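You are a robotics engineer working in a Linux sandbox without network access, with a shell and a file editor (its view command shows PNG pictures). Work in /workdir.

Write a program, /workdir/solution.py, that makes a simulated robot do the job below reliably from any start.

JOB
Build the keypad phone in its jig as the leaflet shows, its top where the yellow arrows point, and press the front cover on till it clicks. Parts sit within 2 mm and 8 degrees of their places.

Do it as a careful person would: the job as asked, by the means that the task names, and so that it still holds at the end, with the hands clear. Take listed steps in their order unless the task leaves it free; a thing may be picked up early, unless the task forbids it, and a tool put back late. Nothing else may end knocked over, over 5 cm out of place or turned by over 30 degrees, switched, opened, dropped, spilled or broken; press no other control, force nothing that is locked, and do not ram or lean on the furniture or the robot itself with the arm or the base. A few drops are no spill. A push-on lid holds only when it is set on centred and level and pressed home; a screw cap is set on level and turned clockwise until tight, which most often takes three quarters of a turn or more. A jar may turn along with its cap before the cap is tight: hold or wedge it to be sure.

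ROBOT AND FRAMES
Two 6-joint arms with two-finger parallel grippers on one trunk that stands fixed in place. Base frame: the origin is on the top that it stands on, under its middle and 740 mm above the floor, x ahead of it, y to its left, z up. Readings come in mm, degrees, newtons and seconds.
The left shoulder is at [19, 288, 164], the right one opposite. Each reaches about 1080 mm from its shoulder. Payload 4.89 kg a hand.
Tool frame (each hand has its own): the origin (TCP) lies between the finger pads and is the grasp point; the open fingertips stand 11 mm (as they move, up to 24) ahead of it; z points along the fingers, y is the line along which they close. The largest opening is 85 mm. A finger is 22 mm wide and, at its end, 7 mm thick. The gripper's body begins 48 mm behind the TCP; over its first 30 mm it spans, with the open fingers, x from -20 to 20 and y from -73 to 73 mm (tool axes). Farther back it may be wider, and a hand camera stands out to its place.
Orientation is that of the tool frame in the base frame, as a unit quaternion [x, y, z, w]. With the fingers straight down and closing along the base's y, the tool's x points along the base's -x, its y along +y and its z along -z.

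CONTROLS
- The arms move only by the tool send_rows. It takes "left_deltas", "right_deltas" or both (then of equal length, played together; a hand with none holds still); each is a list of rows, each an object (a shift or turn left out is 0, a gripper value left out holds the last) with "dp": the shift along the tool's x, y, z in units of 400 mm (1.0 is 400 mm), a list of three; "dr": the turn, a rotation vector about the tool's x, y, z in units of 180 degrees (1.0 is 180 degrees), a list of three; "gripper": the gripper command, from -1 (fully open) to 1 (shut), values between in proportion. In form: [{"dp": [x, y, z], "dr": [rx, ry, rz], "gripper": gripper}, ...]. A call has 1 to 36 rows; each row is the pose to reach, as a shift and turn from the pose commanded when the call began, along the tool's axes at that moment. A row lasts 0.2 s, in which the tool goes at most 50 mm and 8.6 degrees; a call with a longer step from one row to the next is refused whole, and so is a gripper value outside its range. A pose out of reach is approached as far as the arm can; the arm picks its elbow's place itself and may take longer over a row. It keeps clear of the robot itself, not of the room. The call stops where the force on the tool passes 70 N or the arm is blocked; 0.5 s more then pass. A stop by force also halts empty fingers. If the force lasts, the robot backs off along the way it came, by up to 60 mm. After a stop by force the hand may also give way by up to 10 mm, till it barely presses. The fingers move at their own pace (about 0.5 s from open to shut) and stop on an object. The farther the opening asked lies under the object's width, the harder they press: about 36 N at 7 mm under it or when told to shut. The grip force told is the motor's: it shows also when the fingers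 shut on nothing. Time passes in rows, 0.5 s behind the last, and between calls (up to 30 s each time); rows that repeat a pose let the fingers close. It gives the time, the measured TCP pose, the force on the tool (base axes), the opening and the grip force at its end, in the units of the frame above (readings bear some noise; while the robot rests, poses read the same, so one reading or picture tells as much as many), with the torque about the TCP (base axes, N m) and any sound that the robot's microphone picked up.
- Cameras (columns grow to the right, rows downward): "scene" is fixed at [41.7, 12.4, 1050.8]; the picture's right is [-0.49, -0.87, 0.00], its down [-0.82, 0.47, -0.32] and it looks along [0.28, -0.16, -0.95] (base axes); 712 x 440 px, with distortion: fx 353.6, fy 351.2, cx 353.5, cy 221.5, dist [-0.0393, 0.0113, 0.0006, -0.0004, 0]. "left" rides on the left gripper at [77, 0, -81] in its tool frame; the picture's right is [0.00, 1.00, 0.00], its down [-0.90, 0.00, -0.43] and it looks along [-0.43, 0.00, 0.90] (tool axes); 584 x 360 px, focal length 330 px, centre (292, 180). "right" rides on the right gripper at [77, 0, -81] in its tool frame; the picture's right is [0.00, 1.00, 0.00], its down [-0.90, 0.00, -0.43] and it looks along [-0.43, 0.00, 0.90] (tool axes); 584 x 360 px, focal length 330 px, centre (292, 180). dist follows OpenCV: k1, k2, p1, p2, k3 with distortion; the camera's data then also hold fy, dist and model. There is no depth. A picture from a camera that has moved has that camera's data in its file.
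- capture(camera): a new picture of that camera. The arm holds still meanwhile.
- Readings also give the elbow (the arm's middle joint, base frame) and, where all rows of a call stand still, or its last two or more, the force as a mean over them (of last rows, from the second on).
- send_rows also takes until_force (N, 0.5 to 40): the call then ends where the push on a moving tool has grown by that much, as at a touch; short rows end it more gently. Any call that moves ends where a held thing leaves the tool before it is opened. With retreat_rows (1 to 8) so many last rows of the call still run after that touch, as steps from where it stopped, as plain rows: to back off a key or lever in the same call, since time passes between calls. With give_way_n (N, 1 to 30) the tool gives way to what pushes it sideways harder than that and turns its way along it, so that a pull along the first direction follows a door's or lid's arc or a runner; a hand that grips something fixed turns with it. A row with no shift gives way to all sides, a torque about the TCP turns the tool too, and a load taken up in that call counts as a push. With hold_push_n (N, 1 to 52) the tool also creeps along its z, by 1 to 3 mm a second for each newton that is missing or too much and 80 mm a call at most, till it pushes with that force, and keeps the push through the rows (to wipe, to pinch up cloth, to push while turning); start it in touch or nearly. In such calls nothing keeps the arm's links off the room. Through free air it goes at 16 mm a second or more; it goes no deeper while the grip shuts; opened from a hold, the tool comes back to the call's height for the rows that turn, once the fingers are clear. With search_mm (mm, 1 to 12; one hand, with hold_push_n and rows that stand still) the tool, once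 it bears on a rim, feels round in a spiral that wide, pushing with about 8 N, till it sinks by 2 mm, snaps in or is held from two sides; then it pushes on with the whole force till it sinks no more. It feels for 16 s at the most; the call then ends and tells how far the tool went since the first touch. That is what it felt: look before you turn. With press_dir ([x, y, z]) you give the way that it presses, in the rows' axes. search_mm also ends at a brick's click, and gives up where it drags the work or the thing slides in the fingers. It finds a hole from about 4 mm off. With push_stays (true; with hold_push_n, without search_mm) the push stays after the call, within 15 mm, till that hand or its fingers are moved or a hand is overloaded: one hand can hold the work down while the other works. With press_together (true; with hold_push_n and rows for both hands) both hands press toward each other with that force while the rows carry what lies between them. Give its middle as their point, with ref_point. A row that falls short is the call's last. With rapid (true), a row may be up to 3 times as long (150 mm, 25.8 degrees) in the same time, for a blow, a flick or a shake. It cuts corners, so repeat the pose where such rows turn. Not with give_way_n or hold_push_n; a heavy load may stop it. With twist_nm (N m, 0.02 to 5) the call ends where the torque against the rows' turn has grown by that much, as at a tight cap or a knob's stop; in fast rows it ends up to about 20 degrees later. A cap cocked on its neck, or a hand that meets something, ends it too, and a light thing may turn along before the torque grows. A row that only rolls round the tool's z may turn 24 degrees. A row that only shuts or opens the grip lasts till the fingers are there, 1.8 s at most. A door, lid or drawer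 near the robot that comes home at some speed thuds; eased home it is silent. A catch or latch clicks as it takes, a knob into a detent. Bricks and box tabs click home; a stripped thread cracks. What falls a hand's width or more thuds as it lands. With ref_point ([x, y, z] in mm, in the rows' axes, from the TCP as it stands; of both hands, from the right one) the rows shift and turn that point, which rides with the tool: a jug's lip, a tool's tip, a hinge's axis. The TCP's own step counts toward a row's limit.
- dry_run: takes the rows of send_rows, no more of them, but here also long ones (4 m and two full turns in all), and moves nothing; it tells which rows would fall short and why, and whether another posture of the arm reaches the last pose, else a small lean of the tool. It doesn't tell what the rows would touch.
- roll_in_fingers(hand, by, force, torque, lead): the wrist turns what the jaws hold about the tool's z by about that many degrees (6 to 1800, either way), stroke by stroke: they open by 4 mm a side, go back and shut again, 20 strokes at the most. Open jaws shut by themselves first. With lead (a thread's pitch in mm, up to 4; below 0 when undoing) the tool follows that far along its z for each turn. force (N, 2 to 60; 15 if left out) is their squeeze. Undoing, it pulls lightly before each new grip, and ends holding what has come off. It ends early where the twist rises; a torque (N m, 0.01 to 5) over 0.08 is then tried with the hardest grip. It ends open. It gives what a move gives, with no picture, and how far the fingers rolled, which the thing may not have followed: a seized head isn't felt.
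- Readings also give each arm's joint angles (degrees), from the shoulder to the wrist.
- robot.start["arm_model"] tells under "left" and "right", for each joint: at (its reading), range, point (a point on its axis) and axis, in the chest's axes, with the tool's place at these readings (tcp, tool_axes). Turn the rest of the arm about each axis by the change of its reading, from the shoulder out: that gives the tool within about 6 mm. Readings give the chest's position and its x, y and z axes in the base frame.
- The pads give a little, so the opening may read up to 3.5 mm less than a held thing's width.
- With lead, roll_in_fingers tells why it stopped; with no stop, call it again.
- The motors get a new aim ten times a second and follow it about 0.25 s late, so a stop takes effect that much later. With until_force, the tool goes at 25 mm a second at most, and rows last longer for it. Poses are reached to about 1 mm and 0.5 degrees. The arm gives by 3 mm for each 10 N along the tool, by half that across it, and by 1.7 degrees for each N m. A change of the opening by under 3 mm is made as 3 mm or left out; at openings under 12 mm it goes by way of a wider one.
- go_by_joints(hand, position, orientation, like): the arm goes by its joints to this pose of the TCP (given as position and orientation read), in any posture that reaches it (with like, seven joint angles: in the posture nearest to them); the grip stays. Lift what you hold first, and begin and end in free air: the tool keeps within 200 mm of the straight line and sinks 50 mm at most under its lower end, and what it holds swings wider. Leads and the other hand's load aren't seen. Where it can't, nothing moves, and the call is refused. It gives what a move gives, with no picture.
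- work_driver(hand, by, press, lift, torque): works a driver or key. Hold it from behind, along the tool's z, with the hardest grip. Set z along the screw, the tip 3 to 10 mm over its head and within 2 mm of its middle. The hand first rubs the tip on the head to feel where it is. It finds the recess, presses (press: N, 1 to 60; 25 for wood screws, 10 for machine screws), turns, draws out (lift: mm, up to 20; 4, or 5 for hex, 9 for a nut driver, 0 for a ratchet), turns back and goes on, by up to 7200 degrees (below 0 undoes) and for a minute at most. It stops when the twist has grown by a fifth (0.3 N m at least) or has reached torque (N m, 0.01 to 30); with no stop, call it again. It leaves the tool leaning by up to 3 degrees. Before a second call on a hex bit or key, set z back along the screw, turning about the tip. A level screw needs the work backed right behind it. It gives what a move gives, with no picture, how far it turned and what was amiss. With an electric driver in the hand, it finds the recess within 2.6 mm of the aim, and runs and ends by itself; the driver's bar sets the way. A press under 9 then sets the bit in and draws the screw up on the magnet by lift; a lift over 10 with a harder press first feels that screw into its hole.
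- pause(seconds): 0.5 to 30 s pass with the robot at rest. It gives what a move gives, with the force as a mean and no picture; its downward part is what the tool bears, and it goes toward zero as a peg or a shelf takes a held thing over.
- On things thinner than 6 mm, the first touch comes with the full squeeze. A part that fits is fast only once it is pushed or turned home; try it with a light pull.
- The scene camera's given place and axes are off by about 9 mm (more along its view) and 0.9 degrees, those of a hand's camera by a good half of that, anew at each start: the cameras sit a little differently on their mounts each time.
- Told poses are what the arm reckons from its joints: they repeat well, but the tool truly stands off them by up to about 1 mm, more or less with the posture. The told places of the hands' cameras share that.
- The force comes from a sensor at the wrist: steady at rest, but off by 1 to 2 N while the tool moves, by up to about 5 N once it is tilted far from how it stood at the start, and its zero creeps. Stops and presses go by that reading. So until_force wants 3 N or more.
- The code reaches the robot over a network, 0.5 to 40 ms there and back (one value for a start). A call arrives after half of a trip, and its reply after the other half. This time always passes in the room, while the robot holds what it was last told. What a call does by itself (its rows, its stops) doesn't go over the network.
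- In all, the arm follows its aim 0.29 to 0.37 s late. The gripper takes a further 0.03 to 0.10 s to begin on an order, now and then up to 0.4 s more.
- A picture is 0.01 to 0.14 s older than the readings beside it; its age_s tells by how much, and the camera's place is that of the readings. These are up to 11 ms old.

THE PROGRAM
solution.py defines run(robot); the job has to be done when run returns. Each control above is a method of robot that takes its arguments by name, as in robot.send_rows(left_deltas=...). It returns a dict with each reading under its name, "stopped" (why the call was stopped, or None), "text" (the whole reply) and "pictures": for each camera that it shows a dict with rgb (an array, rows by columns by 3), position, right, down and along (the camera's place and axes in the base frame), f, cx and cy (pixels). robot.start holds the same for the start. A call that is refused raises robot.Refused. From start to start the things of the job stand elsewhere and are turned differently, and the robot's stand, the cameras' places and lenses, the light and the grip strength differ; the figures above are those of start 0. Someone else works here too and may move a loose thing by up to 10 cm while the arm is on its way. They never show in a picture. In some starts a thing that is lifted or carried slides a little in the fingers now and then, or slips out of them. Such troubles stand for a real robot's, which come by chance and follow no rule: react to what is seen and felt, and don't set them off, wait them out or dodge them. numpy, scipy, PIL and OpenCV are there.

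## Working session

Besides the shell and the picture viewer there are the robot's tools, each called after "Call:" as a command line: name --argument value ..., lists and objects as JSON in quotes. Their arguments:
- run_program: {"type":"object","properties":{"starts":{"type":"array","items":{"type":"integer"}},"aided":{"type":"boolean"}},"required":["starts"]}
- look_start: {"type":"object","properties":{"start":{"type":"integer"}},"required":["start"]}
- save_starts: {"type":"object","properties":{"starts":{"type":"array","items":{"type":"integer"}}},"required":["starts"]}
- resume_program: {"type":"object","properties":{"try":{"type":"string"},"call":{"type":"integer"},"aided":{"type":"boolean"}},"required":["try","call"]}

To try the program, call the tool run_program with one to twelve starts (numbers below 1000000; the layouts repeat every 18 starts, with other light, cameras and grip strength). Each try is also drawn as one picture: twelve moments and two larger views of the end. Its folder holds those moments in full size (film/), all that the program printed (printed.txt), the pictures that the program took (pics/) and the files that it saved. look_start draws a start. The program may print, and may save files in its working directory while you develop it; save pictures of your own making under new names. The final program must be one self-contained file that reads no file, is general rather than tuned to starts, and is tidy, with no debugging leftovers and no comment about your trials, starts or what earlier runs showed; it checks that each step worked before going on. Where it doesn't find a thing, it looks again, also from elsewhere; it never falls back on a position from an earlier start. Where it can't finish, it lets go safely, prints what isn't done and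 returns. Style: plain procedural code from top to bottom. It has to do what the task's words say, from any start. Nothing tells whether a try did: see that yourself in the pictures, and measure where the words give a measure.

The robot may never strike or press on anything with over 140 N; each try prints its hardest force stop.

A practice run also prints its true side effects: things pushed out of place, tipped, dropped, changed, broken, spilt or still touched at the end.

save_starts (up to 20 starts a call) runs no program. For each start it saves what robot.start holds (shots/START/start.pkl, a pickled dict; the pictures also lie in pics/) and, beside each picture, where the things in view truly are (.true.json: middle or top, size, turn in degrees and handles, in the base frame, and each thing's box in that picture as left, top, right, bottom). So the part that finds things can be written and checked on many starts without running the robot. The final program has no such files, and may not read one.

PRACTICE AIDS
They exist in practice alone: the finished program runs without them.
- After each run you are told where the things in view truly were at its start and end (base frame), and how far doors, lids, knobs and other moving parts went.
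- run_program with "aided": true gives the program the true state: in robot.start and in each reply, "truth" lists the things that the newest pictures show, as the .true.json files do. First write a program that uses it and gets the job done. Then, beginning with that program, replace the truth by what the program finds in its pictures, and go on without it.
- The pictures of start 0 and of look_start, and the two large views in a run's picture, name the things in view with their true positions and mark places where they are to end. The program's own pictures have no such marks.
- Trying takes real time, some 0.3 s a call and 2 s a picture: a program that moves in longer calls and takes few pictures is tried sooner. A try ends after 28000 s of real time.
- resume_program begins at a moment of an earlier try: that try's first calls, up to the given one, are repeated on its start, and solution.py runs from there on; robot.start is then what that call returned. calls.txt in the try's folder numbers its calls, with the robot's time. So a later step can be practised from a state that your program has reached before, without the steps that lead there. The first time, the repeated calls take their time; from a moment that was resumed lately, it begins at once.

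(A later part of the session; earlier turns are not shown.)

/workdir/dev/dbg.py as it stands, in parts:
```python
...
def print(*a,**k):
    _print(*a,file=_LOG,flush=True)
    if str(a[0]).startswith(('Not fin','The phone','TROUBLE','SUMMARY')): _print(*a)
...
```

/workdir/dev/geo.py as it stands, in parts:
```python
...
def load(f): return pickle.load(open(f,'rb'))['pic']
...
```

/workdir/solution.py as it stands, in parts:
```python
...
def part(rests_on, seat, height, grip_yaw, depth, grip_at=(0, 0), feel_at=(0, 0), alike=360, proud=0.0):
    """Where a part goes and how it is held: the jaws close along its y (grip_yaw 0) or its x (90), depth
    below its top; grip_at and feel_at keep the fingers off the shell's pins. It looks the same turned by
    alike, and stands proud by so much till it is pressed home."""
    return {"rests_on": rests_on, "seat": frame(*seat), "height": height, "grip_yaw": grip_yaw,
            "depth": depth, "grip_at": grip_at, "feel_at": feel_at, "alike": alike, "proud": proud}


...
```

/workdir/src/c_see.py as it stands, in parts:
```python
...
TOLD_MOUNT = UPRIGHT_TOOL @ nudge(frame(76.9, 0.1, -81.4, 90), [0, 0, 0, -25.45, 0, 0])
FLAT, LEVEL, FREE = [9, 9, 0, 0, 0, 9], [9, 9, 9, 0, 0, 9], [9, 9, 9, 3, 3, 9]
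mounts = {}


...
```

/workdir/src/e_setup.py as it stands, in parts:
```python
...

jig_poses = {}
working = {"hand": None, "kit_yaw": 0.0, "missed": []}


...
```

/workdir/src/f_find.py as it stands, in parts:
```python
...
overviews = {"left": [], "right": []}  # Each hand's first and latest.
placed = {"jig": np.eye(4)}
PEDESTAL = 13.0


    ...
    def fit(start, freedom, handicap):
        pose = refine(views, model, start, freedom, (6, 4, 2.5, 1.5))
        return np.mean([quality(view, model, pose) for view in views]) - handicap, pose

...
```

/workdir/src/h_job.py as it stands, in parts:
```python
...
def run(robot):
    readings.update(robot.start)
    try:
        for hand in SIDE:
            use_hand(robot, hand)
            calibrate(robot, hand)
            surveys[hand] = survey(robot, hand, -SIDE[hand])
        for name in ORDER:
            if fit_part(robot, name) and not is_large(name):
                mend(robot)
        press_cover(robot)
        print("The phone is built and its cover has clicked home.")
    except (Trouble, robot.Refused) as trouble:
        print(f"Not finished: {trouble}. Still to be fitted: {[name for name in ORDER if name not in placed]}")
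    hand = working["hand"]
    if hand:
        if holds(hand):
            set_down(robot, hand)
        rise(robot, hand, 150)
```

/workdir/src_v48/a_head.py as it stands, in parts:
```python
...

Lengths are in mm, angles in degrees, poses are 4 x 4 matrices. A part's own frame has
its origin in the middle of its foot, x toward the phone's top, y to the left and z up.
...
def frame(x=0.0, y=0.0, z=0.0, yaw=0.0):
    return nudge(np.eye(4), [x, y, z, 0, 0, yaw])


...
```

```bash
cd /workdir; python3 dev/st.py 'runs/067*' 1 | cut -c1-700; cat > dev/final_truth.py <<'E'
# last true pose of every part in the views, against its seat in the shell
import pickle,glob,sys,numpy as np
SEAT={'flat battery':(-14,0),'round loudspeaker':(28,10),'square camera':(30,-13),'torch lamp':(53,8),'headphone socket':(51,-9),'charging socket':(-54,10),'vibration motor':(-52,-12),'main board':(0,0),'display':(23,0),'earpiece':(54,0),'call key strip':(-10.5,0),'number keypad':(-38.5,0),'front cover':(0,0)}
AL={'round loudspeaker':1,'square camera':90,'vibration motor':180,'earpiece':180}
for run in sorted(glob.glob(sys.argv[1])):
    last={}
    for f in sorted(glob.glob(run+'/v*.pkl'),key=lambda f:int(f.split('/v')[-1].split('_')[0])):
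        for t in pickle.load(open(f,'rb'))['truth'] or []: last[t['name']]=t
    s=np.array(last['rear shell']['centre']); out=[]
    for n,p in SEAT.items():
        t=last[n]; e=np.array(t['centre'])-s; a=AL.get(n,360); y=(t['yaw']+90+a/2)%a-a/2
        out.append('%.1f/%.0f/%d/z%d'%(np.hypot(*(e[:2]-p)),y,t['tilt'],t['centre'][2]))
    print(run[-8:],' '.join(out))
E
python3 dev/final_truth.py 'runs/067*'
```

```text
067_start100 OK | rear shell: G DROP u1 around G | display: G DROP u1 around G aside G | front cover: G c1.65 c1.55 c1.75 DROP c0.25
067_start101 OK | front cover: G c1.65 c1.55 c1.35 DROP c0.25
067_start102 OK | loudspeaker: G h1.47 h1.57 h0.17 | charging socket: G h1.97 h2.07 h1.57 h2.27 h-0.03 | front cover: G c1.45 c1.45 DROP c1.45 DROP c0.25
067_start103 OK | battery: G DROP G | loudspeaker: G h0.87 h1.27 h-0.23 | front cover: G c1.45 c1.55 DROP c0.05
067_start104 OK | charging socket: G aside G | call key strip: G15) aside G | front cover: G c1.55 c1.45 c1.35 DROP c0.15
067_start105 OK | front cover: G c1.25 c1.45 c0.25
067_start106 OK | loudspeaker: G h0.97 h1.47 h-0.13 | headphone socket: G h1.87 h1.87 h-0.03 | motor: G DROP G15) aside G | call key strip: G30) aside G h0.79 h-0.11 | front cover: G c1.45 c1.55 c1.45 DROP c0.15
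067_start94 OK | battery: G DROP u1 around G | charging socket: u1 G | earpiece: G DROP u1 around G aside G DROP u4 around survey u3 CHG u4 T0.69f T0.57s T0.55f T0.35s G-15) NOPICK u1 T0.70f G NOPICK u1 T0.74f G30) NOPICK u1 T0.73f G-30) NOPICK DRAG u1 T0.69f G45) aside u1 T0.65f TIP G | call key strip: G aside G | front cover: G c1.55 c1.55 DROP c0.25
067_start95 OK | front cover: G c1.35 c1.55 DROP c0.35
067_start96 OK | front cover: G aside G c1.05 c1.25 DROP c-0.15
067_start97 OK | battery: G DROP u1 around G NOPICK G NOPICK G45) aside G | camera: G DROP u1 around G | main board: G NOPICK G NOPICK G NOPICK G NOPICK DRAG G aside G | call key strip: G-15) aside G | front cover: G c1.45 c1.35 DROP c0.35
067_start98 OK | battery: G h0.42 | front cover: G c1.15 c1.55 DROP c0.05
rear shell        pickz +0.19/0.33 q0.76 seatz -0.15 [-0.3 +0.1] slide 0.00 ncc 1.00 err mean [-0.    0.1  -0.01 -0.  ] max [0.45 0.4  0.18 0.26]
battery           pickz +0.68/0.99 q0.06 seatz +0.22 [-0.1 +0.5] slide 0.00 ncc 1.00 err mean [ 0.13  0.27  0.26 -0.07] max [0.48 0.79 0.64 0.36]
loudspeaker       pickz -0.05/0.38 q0.93 seatz -0.03 [-0.2 +1.5] slide 0.00 ncc 1.00 err mean [ 0.14  0.36  0.01 -0.05] max [1.02 0.94 0.58 0.55]
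camera            pickz -0.17/0.31 q0.65 seatz -0.08 [-0.3 +0.2] slide 0.00 ncc 1.00 err mean [-0.18 -0.03  0.18 -0.  ] max [0.79 0.53 0.59 1.78]
torch             pickz -0.22/0.40 q0.55 seatz -0.18 [-0.5 +0.4] slide 0.00 ncc 1.00 err mean [ 0.23 -0.04  0.39 -0.09] max [1.13 0.56 0.84 0.69]
headphone socket  pickz -0.14/0.44 q0.61 seatz -0.13 [-0.2 +1.9] slide 0.00 ncc 1.00 err mean [-0.82 -0.13  0.54 -0.45] max [1.5  0.48 0.97 2.23]
charging socket   pickz +0.17/0.35 q0.62 seatz -0.13 [-0.5 +2.0] slide 0.00 ncc 1.00 err mean [-0.14 -0.08  0.18  0.49] max [1.21 0.57 0.52 2.08]
motor             pickz +0.03/0.55 q0.71 seatz -0.03 [-0.3 +0.3] slide 0.00 ncc 1.00 err mean [-0.22  0.12  0.25 -0.39] max [1.1  0.45 0.6  1.52]
main board        pickz +0.21/0.27 q0.74 seatz -0.04 [-0.3 +0.3] slide 0.00 ncc 1.00 err mean [ 0.12 -0.04 -0.04 -0.01] max [0.49 0.36 0.49 0.51]
display           pickz +0.05/0.46 q0.61 seatz +0.00 [-0.2 +0.3] slide 0.00 ncc 1.00 err mean [ 0.15 -0.34  0.15 -0.06] max [0.65 0.72 0.38 0.36]
earpiece          pickz +0.13/0.29 q0.73 seatz -0.08 [-0.3 +0.2] slide 0.00 ncc 1.00 err mean [ 0.29 -0.07  0.02 -0.19] max [0.88 0.79 0.6  1.51]
call key strip    pickz +0.51/0.39 q0.56 seatz +0.09 [-0.2 +0.8] slide 0.00 ncc 1.00 err mean [ 0.34 -0.05 -0.12  0.17] max [0.76 0.56 0.55 1.93]
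keypad            pickz +0.16/0.30 q0.61 seatz -0.11 [-0.4 +0.1] slide 0.00 ncc 1.00 err mean [0.17 0.11 0.13 0.28] max [0.6  0.5  0.85 0.85]
front cover       pickz +0.27/0.24 q0.61 seatz +1.45 [+1.1 +1.6] slide 0.00 ncc 1.00 err mean [ 0.3  -0.35  1.26 -0.04] max [0.58 0.88 1.65 0.56]
start100 0.0/0/0/z26 0.0/0/0/z26 1.0/0/0/z26 0.0/0/0/z26 0.0/0/0/z26 0.0/0/0/z26 1.0/0/0/z26 1.0/0/0/z31 1.0/0/0/z32 1.0/0/0/z32 0.5/0/0/z34 1.1/0/0/z34 0.0/0/0/z32
start101 0.0/0/0/z26 0.0/0/0/z26 0.0/0/0/z26 0.0/0/0/z26 0.0/0/0/z26 0.0/1/0/z26 1.0/0/0/z26 1.0/0/0/z31 1.4/0/0/z32 1.4/0/0/z32 0.5/1/0/z34 0.5/0/0/z34 0.0/0/0/z32
start102 1.4/0/0/z26 1.4/0/0/z26 1.4/1/0/z26 1.0/2/0/z26 1.0/1/0/z26 1.0/0/0/z26 1.0/1/0/z26 0.0/0/0/z31 0.0/0/0/z32 0.0/0/0/z32 0.5/0/0/z34 0.5/0/0/z34 0.0/0/0/z32
start103 0.0/0/0/z26 0.0/0/0/z26 1.0/0/0/z26 0.0/0/0/z26 1.4/0/0/z26 1.0/0/0/z26 1.4/1/0/z26 0.0/0/0/z31 0.0/0/0/z32 0.0/0/0/z32 0.5/-1/0/z34 0.5/0/0/z34 1.0/0/0/z32
start104 0.0/0/0/z26 0.0/0/0/z26 1.0/0/0/z26 1.0/0/0/z26 0.0/0/0/z26 0.0/0/0/z26 1.4/0/0/z26 1.0/0/0/z31 1.0/0/0/z32 1.0/0/0/z32 0.5/0/0/z34 1.1/0/0/z34 0.0/0/0/z32
start105 0.0/0/0/z26 0.0/0/0/z26 0.0/0/0/z26 0.0/0/0/z26 0.0/-1/0/z26 0.0/0/0/z26 0.0/-1/0/z26 0.0/-1/0/z31 0.0/-1/0/z32 0.0/-2/0/z32 0.5/-1/0/z34 1.1/0/0/z34 0.0/0/0/z32
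start106 1.0/0/0/z26 1.0/0/0/z26 1.0/2/0/z26 0.0/-1/0/z26 0.0/-2/0/z26 1.0/0/0/z26 0.0/-1/0/z26 1.0/0/0/z31 1.0/1/0/z32 1.0/0/0/z32 1.5/0/0/z34 1.5/0/0/z34 1.4/1/0/z32
_start94 0.0/0/0/z26 0.0/0/0/z26 0.0/0/0/z26 0.0/0/0/z26 0.0/0/0/z26 0.0/0/0/z26 0.0/0/0/z26 0.0/0/0/z31 0.0/-1/0/z32 0.0/0/0/z32 0.5/0/0/z34 0.5/-1/0/z34 0.0/0/0/z32
_start95 1.0/0/0/z26 1.0/0/0/z26 0.0/0/0/z26 1.0/0/0/z26 0.0/0/0/z26 0.0/-1/0/z26 0.0/1/0/z26 1.0/0/0/z31 1.0/0/0/z32 1.0/0/0/z32 0.5/0/0/z34 0.5/0/0/z34 1.0/0/0/z32
_start96 1.0/0/0/z26 0.0/0/0/z26 0.0/0/0/z26 0.0/0/0/z26 0.0/0/0/z26 0.0/0/0/z26 1.0/-1/0/z26 0.0/0/0/z31 1.0/0/0/z32 1.0/-1/0/z32 0.5/0/0/z34 0.5/0/0/z34 0.0/0/0/z32
_start97 0.0/0/0/z26 1.0/0/0/z26 1.0/0/0/z26 1.0/0/0/z26 0.0/0/0/z26 0.0/0/0/z26 0.0/0/0/z26 1.0/0/0/z31 1.0/0/0/z32 1.0/1/0/z32 1.1/0/0/z34 1.1/0/0/z34 0.0/0/0/z32
_start98 0.0/0/0/z26 0.0/0/0/z26 0.0/0/0/z26 1.0/0/0/z26 0.0/0/0/z26 0.0/0/0/z26 0.0/-1/0/z26 0.0/0/0/z31 1.0/0/0/z32 0.0/0/0/z32 0.5/0/0/z34 0.5/0/0/z34 0.0/-1/0/z32
```

```bash
cd /workdir && cp -r src src_v49 && python3 - <<'E'
def sub(p,old,new):
    s=open('src/'+p).read(); assert s.count(old)==1,(p,old,s.count(old)); open('src/'+p,'w').write(s.replace(old,new))
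sub('h_job.py','except (Trouble, robot.Refused) as trouble:','except Exception as trouble:  # Whatever stops the job, the hand still has to let go.')
sub('c_see.py','mounts = {}\n',"mounts = {}  # Each camera's measured pose on its hand.\n")
sub('c_see.py','FLAT, LEVEL, FREE = [9, 9, 0, 0, 0, 9], [9, 9, 9, 0, 0, 9], [9, 9, 9, 3, 3, 9]\n','FLAT, LEVEL, FREE = [9, 9, 0, 0, 0, 9], [9, 9, 9, 0, 0, 9], [9, 9, 9, 3, 3, 9]  # Freedoms of a fit.\n')
sub('e_setup.py','jig_poses = {}\n',"jig_poses = {}  # As each hand measures it.\n")
sub('e_setup.py','working = {"hand": None, "kit_yaw": 0.0, "missed": []}\n','''# The hand at work, the yaw at which the parts are laid out, and the grips that have missed the present part.
working = {"hand": None, "kit_yaw": 0.0, "missed": []}
''')
sub('f_find.py','placed = {"jig": np.eye(4)}\n','''placed = {"jig": np.eye(4)}  # The fitted parts' poses in the jig's frame.\n''')
sub('f_find.py','PEDESTAL = 13.0\n','PEDESTAL = 13.0  # The height of the pads on which the parts are laid out.\n')
sub('a_head.py','''Lengths are in mm''','''One hand works at a time. It finds each part with its camera, feels its height, grips it,
sets it into its seat, and checks by touch and by sight that it sits before it goes on.

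Lengths are in mm''')
E
dev/mk.sh; awk 'length>120' solution.py; grep -n -i -E "trial|start [0-9]|debug|pickle|truth|open\(|TODO|earlier run" solution.py; grep -n "print(" solution.py; sed -n 1,16p solution.py; tail -24 solution.py; cp solution.py dev/final_candidate1.py; md5sum solution.py
```

```text
1560 solution.py
294:def footprint(view, z):
319:    corners = footprint(view, z)
529:    corners = np.c_[footprint(after, 10), np.full(4, 10)]
1553:        print("The phone is built and its cover has clicked home.")
1555:        print(f"Not finished: {trouble}. Still to be fitted: {[name for name in ORDER if name not in placed]}")
"""Builds the keypad phone in its jig and presses the front cover on.

One hand works at a time. It finds each part with its camera, feels its height, grips it,
sets it into its seat, and checks by touch and by sight that it sits before it goes on.

Lengths are in mm, angles in degrees, poses are 4 x 4 matrices. A part's own frame has
its origin in the middle of its foot, x toward the phone's top, y to the left and z up.
"""
from itertools import combinations, product

import cv2
import numpy as np
from scipy.optimize import least_squares
from scipy.spatial.transform import Rotation


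        if home and has_clicked():
            return
    raise Trouble("the front cover did not click home")


def run(robot):
    readings.update(robot.start)
    try:
        for hand in SIDE:
            use_hand(robot, hand)
            calibrate(robot, hand)
            surveys[hand] = survey(robot, hand, -SIDE[hand])
        for name in ORDER:
            if fit_part(robot, name) and not is_large(name):
                mend(robot)
        press_cover(robot)
        print("The phone is built and its cover has clicked home.")
    except Exception as trouble:  # Whatever stops the job, the hand still has to let go.
        print(f"Not finished: {trouble}. Still to be fitted: {[name for name in ORDER if name not in placed]}")
    hand = working["hand"]
    if hand:
        if holds(hand):
            set_down(robot, hand)
        rise(robot, hand, 150)
14018c6400534fff6909077ceecb83c0  solution.py
```

Call:
run_program --starts '[107,108,109,110,111,112,113,114,115,116,118,119]' --aided false

```text
start 107: the program ran to its end; ended at 1178 s after 1005 calls; force stops 0; side effects: none; picture: runs/068_start107/film.png
truly, at the start (base frame, mm): rear shell middle [238.0, 150.0, 19.0], turned -115.0 degrees; flat battery middle [282.0, 317.0, 16.0], turned -115.0 degrees; round loudspeaker middle [352.0, 312.0, 16.0], turned -115.0 degrees; main board middle [272.0, 223.0, 14.0], turned -115.0 degrees; display middle [156.0, -216.0, 15.0], turned -103.0 degrees; call key strip middle [142.0, -277.0, 16.0], turned -103.0 degrees; number keypad middle [229.0, -233.0, 16.0], turned -103.0 degrees; front cover middle [293.0, -117.0, 10.0], turned 91.0 degrees; leaflet middle [579.0, 28.0, 133.0], turned -90.0 degrees
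truly, at the end (base frame, mm): rear shell middle [322.0, 0.0, 28.0], turned -90.0 degrees; main board middle [323.0, 0.0, 31.0], turned -90.0 degrees; display middle [346.0, 0.0, 32.0], turned -90.0 degrees; call key strip middle [312.0, 0.0, 34.0], turned -90.0 degrees; number keypad middle [284.0, 0.0, 34.0], turned -90.0 degrees; front cover middle [322.0, 0.0, 31.0], turned -89.0 degrees; leaflet middle [579.0, 28.0, 133.0], turned -90.0 degrees; parts board middle [299.0, 221.0, 7.0], turned -115.0 degrees; parts board middle [213.0, -211.0, 7.0], turned -103.0 degrees
The phone is built and its cover has clicked home.

start 108: the program ran to its end; ended at 1139 s after 1029 calls; force stops 0; side effects: none; picture: runs/068_start108/film.png
truly, at the start (base frame, mm): rear shell middle [263.0, 45.0, 19.0], turned -83.0 degrees; flat battery middle [213.0, 211.0, 16.0], turned -83.0 degrees; round loudspeaker middle [274.0, 243.0, 16.0], turned -83.0 degrees; square camera middle [280.0, 199.0, 16.0], turned -83.0 degrees; torch lamp middle [352.0, 102.0, 16.0], turned -83.0 degrees; headphone socket middle [346.0, 151.0, 16.0], turned -83.0 degrees; charging socket middle [340.0, 201.0, 16.0], turned -83.0 degrees; vibration motor middle [334.0, 251.0, 16.0], turned -83.0 degrees; main board middle [254.0, 125.0, 14.0], turned -83.0 degrees; display middle [245.0, -350.0, 15.0], turned -94.0 degrees; earpiece middle [316.0, -416.0, 15.0], turned -94.0 degrees; call key strip middle [241.0, -411.0, 16.0], turned -94.0 degrees; number keypad middle [320.0, -355.0, 16.0], turned -94.0 degrees; front cover middle [285.0, -272.0, 10.0], turned -94.0 degrees; leaflet middle [590.0, -148.0, 133.0], turned -89.0 degrees; parts board middle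 [301.0, -335.0, 7.0], turned -94.0 degrees
truly, at the end (base frame, mm): rear shell middle [322.0, -100.0, 28.0], turned -90.0 degrees; main board middle [322.0, -100.0, 31.0], turned -90.0 degrees; display middle [345.0, -100.0, 32.0], turned -89.0 degrees; call key strip middle [311.0, -100.0, 34.0], turned -90.0 degrees; number keypad middle [284.0, -100.0, 34.0], turned -90.0 degrees; front cover middle [322.0, -100.0, 31.0], turned -90.0 degrees; leaflet middle [590.0, -148.0, 133.0], turned -89.0 degrees; parts board middle [277.0, 138.0, 7.0], turned -83.0 degrees; parts board middle [301.0, -335.0, 7.0], turned -94.0 degrees
The phone is built and its cover has clicked home.

start 109: the program ran to its end; ended at 1570 s after 1280 calls; force stops 0; side effects: none; picture: runs/068_start109/film.png
truly, at the start (base frame, mm): rear shell middle [261.0, 66.0, 19.0], turned -60.0 degrees; flat battery middle [151.0, 199.0, 16.0], turned -60.0 degrees; round loudspeaker middle [195.0, 253.0, 16.0], turned -60.0 degrees; main board middle [222.0, 136.0, 14.0], turned -60.0 degrees; display middle [238.0, -260.0, 15.0], turned -99.0 degrees; call key strip middle [228.0, -321.0, 16.0], turned -99.0 degrees; number keypad middle [312.0, -272.0, 16.0], turned -99.0 degrees; front cover middle [286.0, -187.0, 10.0], turned -99.0 degrees; leaflet middle [548.0, 18.0, 133.0], turned -91.0 degrees; parts board middle [295.0, -251.0, 7.0], turned -99.0 degrees
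truly, at the end (base frame, mm): rear shell middle [322.0, -50.0, 28.0], turned -90.0 degrees; main board middle [323.0, -49.0, 31.0], turned -90.0 degrees; display middle [345.0, -49.0, 32.0], turned -90.0 degrees; call key strip middle [312.0, -49.0, 34.0], turned -90.0 degrees; number keypad middle [284.0, -49.0, 34.0], turned -90.0 degrees; front cover middle [322.0, -50.0, 31.0], turned -90.0 degrees; leaflet middle [548.0, 18.0, 133.0], turned -91.0 degrees; parts board middle [295.0, -251.0, 7.0], turned -99.0 degrees; parts board middle [238.0, 158.0, 7.0], turned -61.0 degrees
The phone is built and its cover has clicked home.

start 110: the program ran to its end; ended at 1206 s after 1086 calls; force stops 0; side effects: none; picture: runs/068_start110/film.png
truly, at the start (base frame, mm): rear shell middle [256.0, 26.0, 19.0], turned -88.0 degrees; flat battery middle [220.0, 195.0, 16.0], turned -88.0 degrees; round loudspeaker middle [285.0, 222.0, 16.0], turned -88.0 degrees; main board middle [253.0, 106.0, 14.0], turned -88.0 degrees; display middle [233.0, -340.0, 15.0], turned -83.0 degrees; call key strip middle [241.0, -401.0, 16.0], turned -83.0 degrees; number keypad middle [308.0, -330.0, 16.0], turned -83.0 degrees; front cover middle [261.0, -233.0, 10.0], turned 85.0 degrees; leaflet middle [567.0, -58.0, 133.0], turned -96.0 degrees; parts board middle [278.0, 116.0, 7.0], turned -88.0 degrees; parts board middle [285.0, -315.0, 7.0], turned -83.0 degrees
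truly, at the end (base frame, mm): rear shell middle [322.0, -100.0, 28.0], turned -90.0 degrees; main board middle [321.0, -100.0, 31.0], turned -90.0 degrees; display middle [344.0, -100.0, 32.0], turned -90.0 degrees; call key strip middle [310.0, -100.0, 34.0], turned -91.0 degrees; number keypad middle [282.0, -100.0, 34.0], turned -90.0 degrees; front cover middle [322.0, -100.0, 31.0], turned -91.0 degrees; leaflet middle [567.0, -58.0, 133.0], turned -96.0 degrees; parts board middle [278.0, 116.0, 7.0], turned -88.0 degrees; parts board middle [285.0, -315.0, 7.0], turned -83.0 degrees
The phone is built and its cover has clicked home.

start 111: the program ran to its end; ended at 1180 s after 1018 calls; force stops 0; side effects: none; picture: runs/068_start111/film.png
truly, at the start (base frame, mm): rear shell middle [210.0, 144.0, 19.0], turned -98.0 degrees; flat battery middle [203.0, 317.0, 16.0], turned -98.0 degrees; round loudspeaker middle [270.0, 333.0, 16.0], turned -98.0 degrees; main board middle [221.0, 224.0, 14.0], turned -98.0 degrees; display middle [185.0, -203.0, 15.0], turned -97.0 degrees; call key strip middle [177.0, -265.0, 16.0], turned -97.0 degrees; number keypad middle [259.0, -212.0, 16.0], turned -97.0 degrees; front cover middle [295.0, -112.0, 10.0], turned 79.0 degrees; leaflet middle [585.0, -29.0, 133.0], turned -99.0 degrees; parts board middle [247.0, 230.0, 7.0], turned -98.0 degrees; parts board middle [241.0, -192.0, 7.0], turned -97.0 degrees
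truly, at the end (base frame, mm): rear shell middle [322.0, 0.0, 28.0], turned -90.0 degrees; main board middle [321.0, 0.0, 31.0], turned -91.0 degrees; display middle [344.0, -1.0, 32.0], turned -90.0 degrees; call key strip middle [311.0, 0.0, 34.0], turned -91.0 degrees; number keypad middle [283.0, 0.0, 34.0], turned -90.0 degrees; front cover middle [322.0, 0.0, 31.0], turned -90.0 degrees; parts board middle [241.0, -192.0, 7.0], turned -97.0 degrees; leaflet middle [585.0, -29.0, 133.0], turned -99.0 degrees; parts board middle [247.0, 230.0, 7.0], turned -98.0 degrees
The phone is built and its cover has clicked home.

start 112: the program ran to its end; ended at 1198 s after 1037 calls; force stops 0; side effects: none; picture: runs/068_start112/film.png
truly, at the start (base frame, mm): rear shell middle [221.0, 86.0, 19.0], turned -78.0 degrees; flat battery middle [157.0, 246.0, 16.0], turned -78.0 degrees; round loudspeaker middle [216.0, 284.0, 16.0], turned -78.0 degrees; torch lamp middle [305.0, 149.0, 16.0], turned -78.0 degrees; main board middle [205.0, 164.0, 14.0], turned -78.0 degrees; display middle [194.0, -264.0, 15.0], turned -111.0 degrees; earpiece middle [242.0, -349.0, 15.0], turned -111.0 degrees; call key strip middle [172.0, -322.0, 16.0], turned -111.0 degrees; number keypad middle [264.0, -290.0, 16.0], turned -111.0 degrees; front cover middle [282.0, -194.0, 10.0], turned -75.0 degrees; leaflet middle [540.0, -139.0, 133.0], turned -93.0 degrees; parts board middle [227.0, 179.0, 7.0], turned -78.0 degrees; parts board middle [252.0, -267.0, 7.0], turned -111.0 degrees
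truly, at the end (base frame, mm): rear shell middle [272.0, -50.0, 28.0], turned -90.0 degrees; main board middle [273.0, -51.0, 31.0], turned -90.0 degrees; display middle [295.0, -51.0, 32.0], turned -90.0 degrees; call key strip middle [262.0, -51.0, 34.0], turned -90.0 degrees; number keypad middle [234.0, -50.0, 34.0], turned -90.0 degrees; front cover middle [272.0, -50.0, 31.0], turned -90.0 degrees; parts board middle [252.0, -267.0, 7.0], turned -110.0 degrees; parts board middle [227.0, 179.0, 7.0], turned -78.0 degrees; leaflet middle [540.0, -139.0, 133.0], turned -93.0 degrees
The phone is built and its cover has clicked home.

start 113: the program ran to its end; ended at 1180 s after 1023 calls; force stops 0; side effects: none; picture: runs/068_start113/film.png
truly, at the start (base frame, mm): rear shell middle [214.0, 119.0, 19.0], turned -84.0 degrees; flat battery middle [168.0, 285.0, 16.0], turned -84.0 degrees; round loudspeaker middle [230.0, 316.0, 16.0], turned -84.0 degrees; square camera middle [234.0, 271.0, 16.0], turned -84.0 degrees; headphone socket middle [300.0, 223.0, 16.0], turned -84.0 degrees; vibration motor middle [290.0, 322.0, 16.0], turned -84.0 degrees; main board middle [207.0, 198.0, 14.0], turned -84.0 degrees; display middle [227.0, -273.0, 15.0], turned -90.0 degrees; call key strip middle [227.0, -335.0, 16.0], turned -90.0 degrees; number keypad middle [302.0, -273.0, 16.0], turned -90.0 degrees; front cover middle [347.0, -152.0, 11.0], turned -50.0 degrees; leaflet middle [571.0, -69.0, 133.0], turned -91.0 degrees; parts board middle [230.0, 211.0, 7.0], turned -84.0 degrees; parts board middle [282.0, -255.0, 7.0], turned -90.0 degrees
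truly, at the end (base frame, mm): rear shell middle [272.0, -50.0, 28.0], turned -90.0 degrees; main board middle [273.0, -51.0, 31.0], turned -90.0 degrees; display middle [296.0, -51.0, 32.0], turned -91.0 degrees; call key strip middle [263.0, -51.0, 34.0], turned -90.0 degrees; number keypad middle [234.0, -50.0, 34.0], turned -90.0 degrees; front cover middle [272.0, -50.0, 31.0], turned -91.0 degrees; parts board middle [282.0, -255.0, 7.0], turned -90.0 degrees; parts board middle [230.0, 211.0, 7.0], turned -84.0 degrees; leaflet middle [571.0, -69.0, 133.0], turned -91.0 degrees
The phone is built and its cover has clicked home.

start 114: the program ran to its end; ended at 1326 s after 1147 calls; force stops 0; side effects: none; picture: runs/068_start114/film.png
truly, at the start (base frame, mm): rear shell middle [195.0, 9.0, 19.0], turned -87.0 degrees; flat battery middle [155.0, 177.0, 16.0], turned -87.0 degrees; round loudspeaker middle [219.0, 205.0, 16.0], turned -87.0 degrees; main board middle [190.0, 88.0, 14.0], turned -87.0 degrees; display middle [262.0, -353.0, 15.0], turned -72.0 degrees; call key strip middle [281.0, -412.0, 16.0], turned -72.0 degrees; number keypad middle [334.0, -330.0, 16.0], turned -72.0 degrees; front cover middle [253.0, -253.0, 10.0], turned -107.0 degrees; leaflet middle [583.0, -147.0, 133.0], turned -95.0 degrees; parts board middle [215.0, 100.0, 7.0], turned -87.0 degrees
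truly, at the end (base frame, mm): rear shell middle [322.0, -100.0, 28.0], turned -90.0 degrees; main board middle [322.0, -101.0, 31.0], turned -90.0 degrees; display middle [345.0, -101.0, 32.0], turned -90.0 degrees; call key strip middle [312.0, -101.0, 34.0], turned -90.0 degrees; number keypad middle [283.0, -100.0, 34.0], turned -90.0 degrees; front cover middle [322.0, -100.0, 31.0], turned -90.0 degrees; parts board middle [309.0, -319.0, 7.0], turned -72.0 degrees; leaflet middle [583.0, -147.0, 133.0], turned -95.0 degrees; parts board middle [214.0, 100.0, 7.0], turned -87.0 degrees
The phone is built and its cover has clicked home.

start 115: the program ran to its end; ended at 1277 s after 1140 calls; force stops 0; side effects: none; picture: runs/068_start115/film.png
truly, at the start (base frame, mm): rear shell middle [256.0, 100.0, 19.0], turned -65.0 degrees; flat battery middle [156.0, 241.0, 16.0], turned -65.0 degrees; round loudspeaker middle [204.0, 291.0, 16.0], turned -65.0 degrees; main board middle [222.0, 172.0, 14.0], turned -65.0 degrees; display middle [190.0, -284.0, 15.0], turned -98.0 degrees; call key strip middle [182.0, -346.0, 16.0], turned -98.0 degrees; number keypad middle [265.0, -294.0, 16.0], turned -98.0 degrees; front cover middle [282.0, -187.0, 10.0], turned 100.0 degrees; leaflet middle [510.0, -180.0, 133.0], turned -93.0 degrees
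truly, at the end (base frame, mm): rear shell middle [272.0, -51.0, 28.0], turned -90.0 degrees; main board middle [273.0, -51.0, 31.0], turned -90.0 degrees; display middle [296.0, -51.0, 32.0], turned -91.0 degrees; call key strip middle [263.0, -51.0, 34.0], turned -90.0 degrees; number keypad middle [235.0, -51.0, 34.0], turned -91.0 degrees; front cover middle [272.0, -51.0, 31.0], turned -90.0 degrees; parts board middle [247.0, -274.0, 7.0], turned -98.0 degrees; leaflet middle [510.0, -180.0, 133.0], turned -93.0 degrees; parts board middle [240.0, 192.0, 7.0], turned -65.0 degrees
The phone is built and its cover has clicked home.

start 116: the program ran to its end; ended at 1114 s after 981 calls; force stops 0; side effects: none; picture: runs/068_start116/film.png
truly, at the start (base frame, mm): rear shell middle [299.0, 24.0, 19.0], turned -91.0 degrees; flat battery middle [272.0, 194.0, 16.0], turned -91.0 degrees; round loudspeaker middle [338.0, 218.0, 16.0], turned -91.0 degrees; headphone socket middle [396.0, 117.0, 16.0], turned -91.0 degrees; vibration motor middle [398.0, 217.0, 16.0], turned -91.0 degrees; main board middle [300.0, 104.0, 14.0], turned -91.0 degrees; display middle [220.0, -290.0, 15.0], turned -103.0 degrees; call key strip middle [207.0, -351.0, 16.0], turned -103.0 degrees; number keypad middle [293.0, -307.0, 16.0], turned -103.0 degrees; front cover middle [272.0, -220.0, 10.0], turned -103.0 degrees; leaflet middle [581.0, -203.0, 133.0], turned -90.0 degrees; parts board middle [326.0, 113.0, 7.0], turned -91.0 degrees
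truly, at the end (base frame, mm): rear shell middle [322.0, -100.0, 28.0], turned -90.0 degrees; main board middle [322.0, -99.0, 31.0], turned -90.0 degrees; display middle [345.0, -100.0, 32.0], turned -90.0 degrees; call key strip middle [312.0, -99.0, 34.0], turned -91.0 degrees; number keypad middle [284.0, -99.0, 34.0], turned -90.0 degrees; front cover middle [322.0, -100.0, 31.0], turned -90.0 degrees; parts board middle [278.0, -285.0, 7.0], turned -103.0 degrees; parts board middle [326.0, 113.0, 7.0], turned -91.0 degrees; leaflet middle [581.0, -203.0, 133.0], turned -90.0 degrees
The phone is built and its cover has clicked home.

start 118: the program ran to its end; ended at 1041 s after 935 calls; force stops 0; side effects: none; picture: runs/068_start118/film.png
truly, at the start (base frame, mm): rear shell middle [280.0, 118.0, 19.0], turned -95.0 degrees; flat battery middle [264.0, 290.0, 16.0], turned -95.0 degrees; round loudspeaker middle [331.0, 309.0, 16.0], turned -95.0 degrees; main board middle [287.0, 197.0, 14.0], turned -95.0 degrees; display middle [203.0, -255.0, 15.0], turned -90.0 degrees; earpiece middle [278.0, -317.0, 15.0], turned -90.0 degrees; call key strip middle [203.0, -317.0, 16.0], turned -90.0 degrees; number keypad middle [278.0, -255.0, 16.0], turned -90.0 degrees; front cover middle [326.0, -123.0, 9.0], turned 98.0 degrees; leaflet middle [576.0, 14.0, 133.0], turned -96.0 degrees; parts board middle [258.0, -237.0, 7.0], turned -90.0 degrees; parts board middle [313.0, 205.0, 7.0], turned -95.0 degrees
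truly, at the end (base frame, mm): rear shell middle [322.0, 0.0, 28.0], turned -90.0 degrees; main board middle [321.0, 0.0, 31.0], turned -91.0 degrees; display middle [345.0, 0.0, 32.0], turned -91.0 degrees; call key strip middle [311.0, 1.0, 34.0], turned -91.0 degrees; number keypad middle [283.0, 1.0, 34.0], turned -91.0 degrees; front cover middle [322.0, 0.0, 31.0], turned -91.0 degrees; parts board middle [313.0, 205.0, 7.0], turned -95.0 degrees; leaflet middle [576.0, 14.0, 133.0], turned -96.0 degrees; parts board middle [258.0, -237.0, 7.0], turned -90.0 degrees
The phone is built and its cover has clicked home.

start 119: the program ran to its end; ended at 1245 s after 1092 calls; force stops 0; side effects: none; picture: runs/068_start119/film.png
truly, at the start (base frame, mm): rear shell middle [262.0, 169.0, 19.0], turned -87.0 degrees; flat battery middle [222.0, 337.0, 16.0], turned -87.0 degrees; round loudspeaker middle [286.0, 366.0, 16.0], turned -87.0 degrees; square camera middle [288.0, 321.0, 16.0], turned -87.0 degrees; torch lamp middle [354.0, 219.0, 16.0], turned -87.0 degrees; headphone socket middle [351.0, 269.0, 16.0], turned -87.0 degrees; charging socket middle [349.0, 319.0, 16.0], turned -87.0 degrees; vibration motor middle [346.0, 369.0, 16.0], turned -87.0 degrees; main board middle [257.0, 249.0, 14.0], turned -87.0 degrees; display middle [275.0, -267.0, 15.0], turned -88.0 degrees; earpiece middle [352.0, -327.0, 15.0], turned -88.0 degrees; call key strip middle [277.0, -329.0, 16.0], turned -88.0 degrees; number keypad middle [350.0, -265.0, 16.0], turned -88.0 degrees; front cover middle [377.0, -167.0, 10.0], turned 118.0 degrees; leaflet middle [592.0, -65.0, 133.0], turned -80.0 degrees; parts board middle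 [329.0, -247.0, 7.0], turned -88.0 degrees
truly, at the end (base frame, mm): rear shell middle [322.0, 0.0, 28.0], turned -90.0 degrees; main board middle [322.0, 1.0, 31.0], turned -90.0 degrees; display middle [345.0, 1.0, 32.0], turned -91.0 degrees; call key strip middle [312.0, 1.0, 34.0], turned -90.0 degrees; number keypad middle [284.0, 1.0, 34.0], turned -90.0 degrees; front cover middle [322.0, 0.0, 31.0], turned -90.0 degrees; leaflet middle [592.0, -65.0, 133.0], turned -80.0 degrees; parts board middle [329.0, -247.0, 7.0], turned -88.0 degrees; parts board middle [282.0, 260.0, 7.0], turned -87.0 degrees
The phone is built and its cover has clicked home.
```

```bash
cd /workdir; ls runs/068_start109 runs/068_start109/film; ls runs/068_start109/pics | head -5; ls runs/068_start109/pics | wc -l; f=$(ls runs/068_start109/pics/*.json | sed -n 60p); echo $f; cat $f | head -c 900; echo; grep -v -E "^[0-9]+ [0-9.]+ s [a-z_]+$" runs/068_start109/calls.txt | head -5
```

```text
runs/068_start109:
calls.txt
film
film.png
pics
printed.txt
solution.py

runs/068_start109/film:
00_0s.png
01_57s.png
02_97s.png
03_158s.png
04_246s.png
05_379s.png
06_524s.png
07_729s.png
08_906s.png
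09_1117s.png
10_1306s.png
11_1570s.png
000_left.json
000_left.png
000_right.json
000_right.png
000_scene.json
556
runs/068_start109/pics/1157_left.json
{"position": [234.7, -47.6, 160.3], "right": [-0.0017, 1.0, 0.0012], "down": [0.8995, 0.0011, 0.4369], "along": [0.4369, 0.0019, -0.8995], "f": 329.9, "cx": 292.0, "cy": 180.0, "age_s": 0.114}
```

View /workdir/runs/068_start109/film.png

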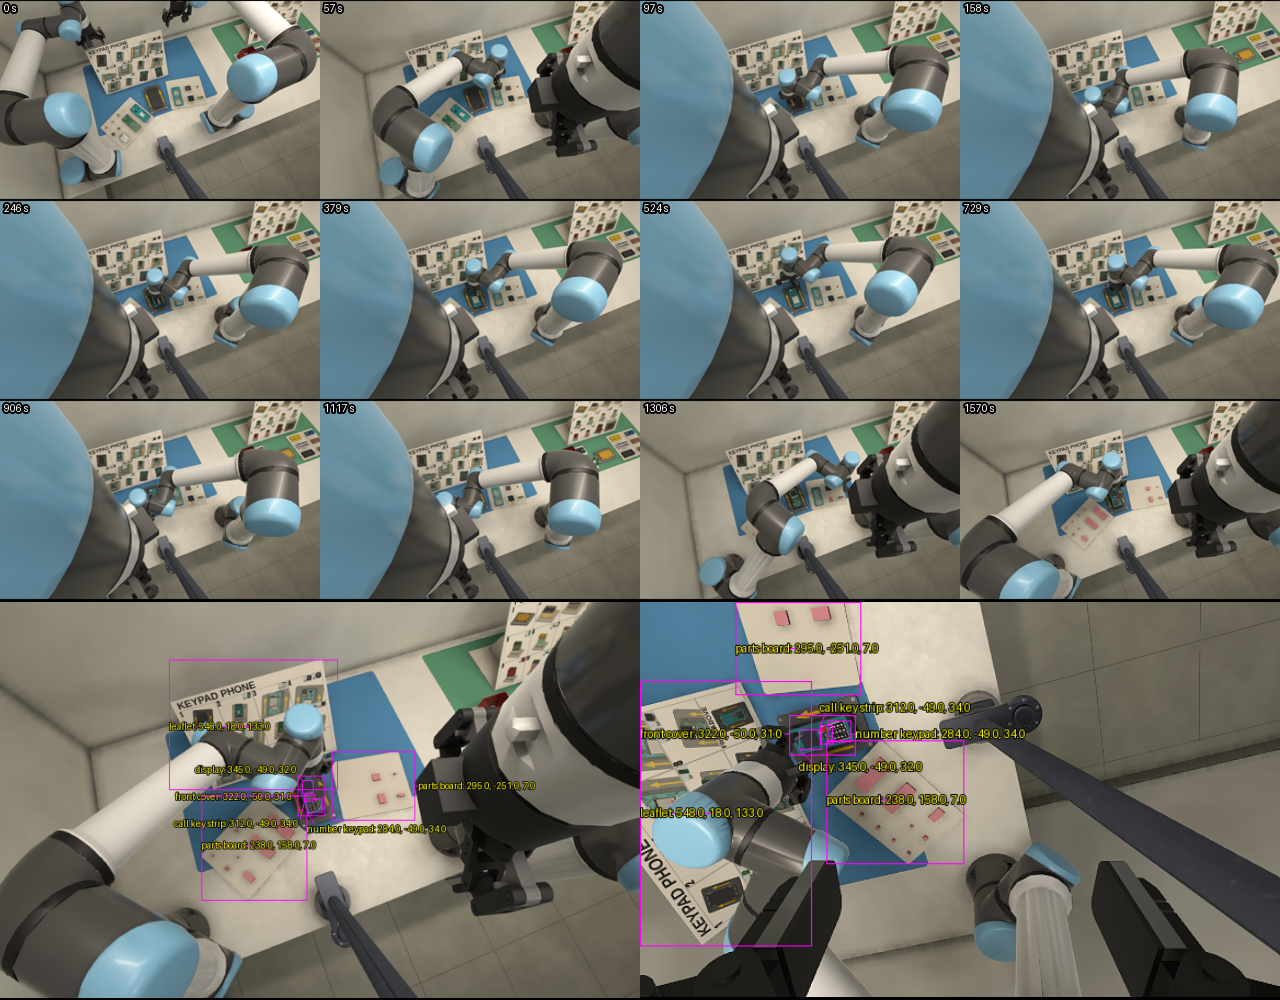

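```bash
cd /workdir && cat > dev/inner.py <<'E'
# inner.py RUNPREFIX start:x:y ... : plans of the open shell before the board, and of the board before the cover
import sys,glob,json,cv2,numpy as np
S=3.2
def plan(f,c,z):
    j=json.load(open(f[:-4]+'.json')); im=cv2.imread(f)
    xs=c[0]+(np.arange(int(140*S))/S-70); ys=c[1]-(np.arange(int(66*S))/S-33)
    P=np.dstack([*np.meshgrid(xs,ys),np.full((len(ys),len(xs)),z)])-j['position']
    d=P@j['along']; u=(P@j['right'])/d*j['f']+j['cx']; v=(P@j['down'])/d*j['f']+j['cy']
    ok=(u>0).all() and (u<584).all() and (v>0).all() and (v<360).all() and (d>0).all()
    return cv2.remap(im,u.astype('f'),v.astype('f'),cv2.INTER_CUBIC),ok,j
def at(im,x,y,r=4):
    i,j=int((x+70)*S),int((33-y)*S); r=int(r*S); return im[j-r:j+r,i-r:i+r].reshape(-1,3).mean(0)
A=[];B=[]
for a in sys.argv[2:]:
    s,x,y=a.split(':'); c=(float(x),float(y)); fs=[f for f in glob.glob(f'runs/{sys.argv[1]}_start{s}/pics/*.png') if 'scene' not in f]
    fs.sort(key=lambda f:int(f.split('/')[-1].split('_')[0])); lastA=lastB=None
    for f in fs:
        im,ok,j=plan(f,c,28.6)
        if not ok or j['position'][2]>260 or j['position'][2]<145: continue
        b=at(im,-22,0,6); b2=at(im,0,8,3)
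        if b.min()>110 and b.max()/b.min()<1.35 and b2.min()>110 and 'right' in f: lastA=(im,f)
        im,ok,j=plan(f,c,34)
        g=at(im,1e-9+50,17,2); d=at(im,26,0,6)
        if g[1]>1.12*g[0] and g[1]>1.2*g[2] and d.max()<110 and 'left' in f: lastB=(im,f)
    for L,l in((A,lastA),(B,lastB)):
        im=l[0].copy(); cv2.putText(im,f"{s} #{l[1].split('/')[-1][:-4]}",(3,12),0,0.45,(0,255,255),1); L.append(im)
for L,n in((A,'a'),(B,'b')):
    while len(L)%3: L.append(L[0]*0)
    cv2.imwrite(f'/tmp/{n}.png',np.vstack([np.hstack(L[i:i+3]) for i in range(0,len(L),3)]))
E
python3 dev/inner.py 068 107:322:0 108:322:-100 109:322:-50 110:322:-100 111:322:0 112:272:-50 113:272:-50 114:322:-100 115:272:-50 116:322:-100 118:322:0 119:322:0
```

```text
Traceback (most recent call last):
  File "/workdir/dev/inner.py", line 26, in <module>
    im=l[0].copy(); cv2.putText(im,f"{s} #{l[1].split('/')[-1][:-4]}",(3,12),0,0.45,(0,255,255),1); L.append(im)
       ~^^^
TypeError: 'NoneType' object is not subscriptable
```

```bash
cd /workdir && python3 - <<'E'
s=open('dev/inner.py').read()
a=s.index("        b=at(im,-22"); b=s.index("    for L,l in((A")
s=s[:a]+'''        L=np.log(im.astype('f')+15); lum=lambda x,y,r:at(L,x,y,r).mean()
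        if lum(-22,0,6)-lum(28,10,6)>0.7 and lum(-2,8,3)-lum(28,10,6)>0.7 and lum(-14,-12,2)-lum(28,10,6)>0.7: lastA=(im,f)
        im,ok,j=plan(f,c,34); L=np.log(im.astype('f')+15)
        g=at(L,-58,0,1)*0+at(L,50,15,2)
        if g[1]-g[0]>0.1 and lum(50,15,2)-lum(26,0,6)>0.15 and 'left' in f: lastB=(im,f)
'''+s[b:]
s=s.replace("im=l[0].copy();","l=l or (np.zeros((int(66*S),int(140*S),3),'u1'),'none.png'); im=l[0].copy();")
open('dev/inner.py','w').write(s)
E
python3 dev/inner.py 068 107:322:0 108:322:-100 109:322:-50 110:322:-100 111:322:0 112:272:-50 113:272:-50 114:322:-100 115:272:-50 116:322:-100 118:322:0 119:322:0
```

```text
(no output)
```

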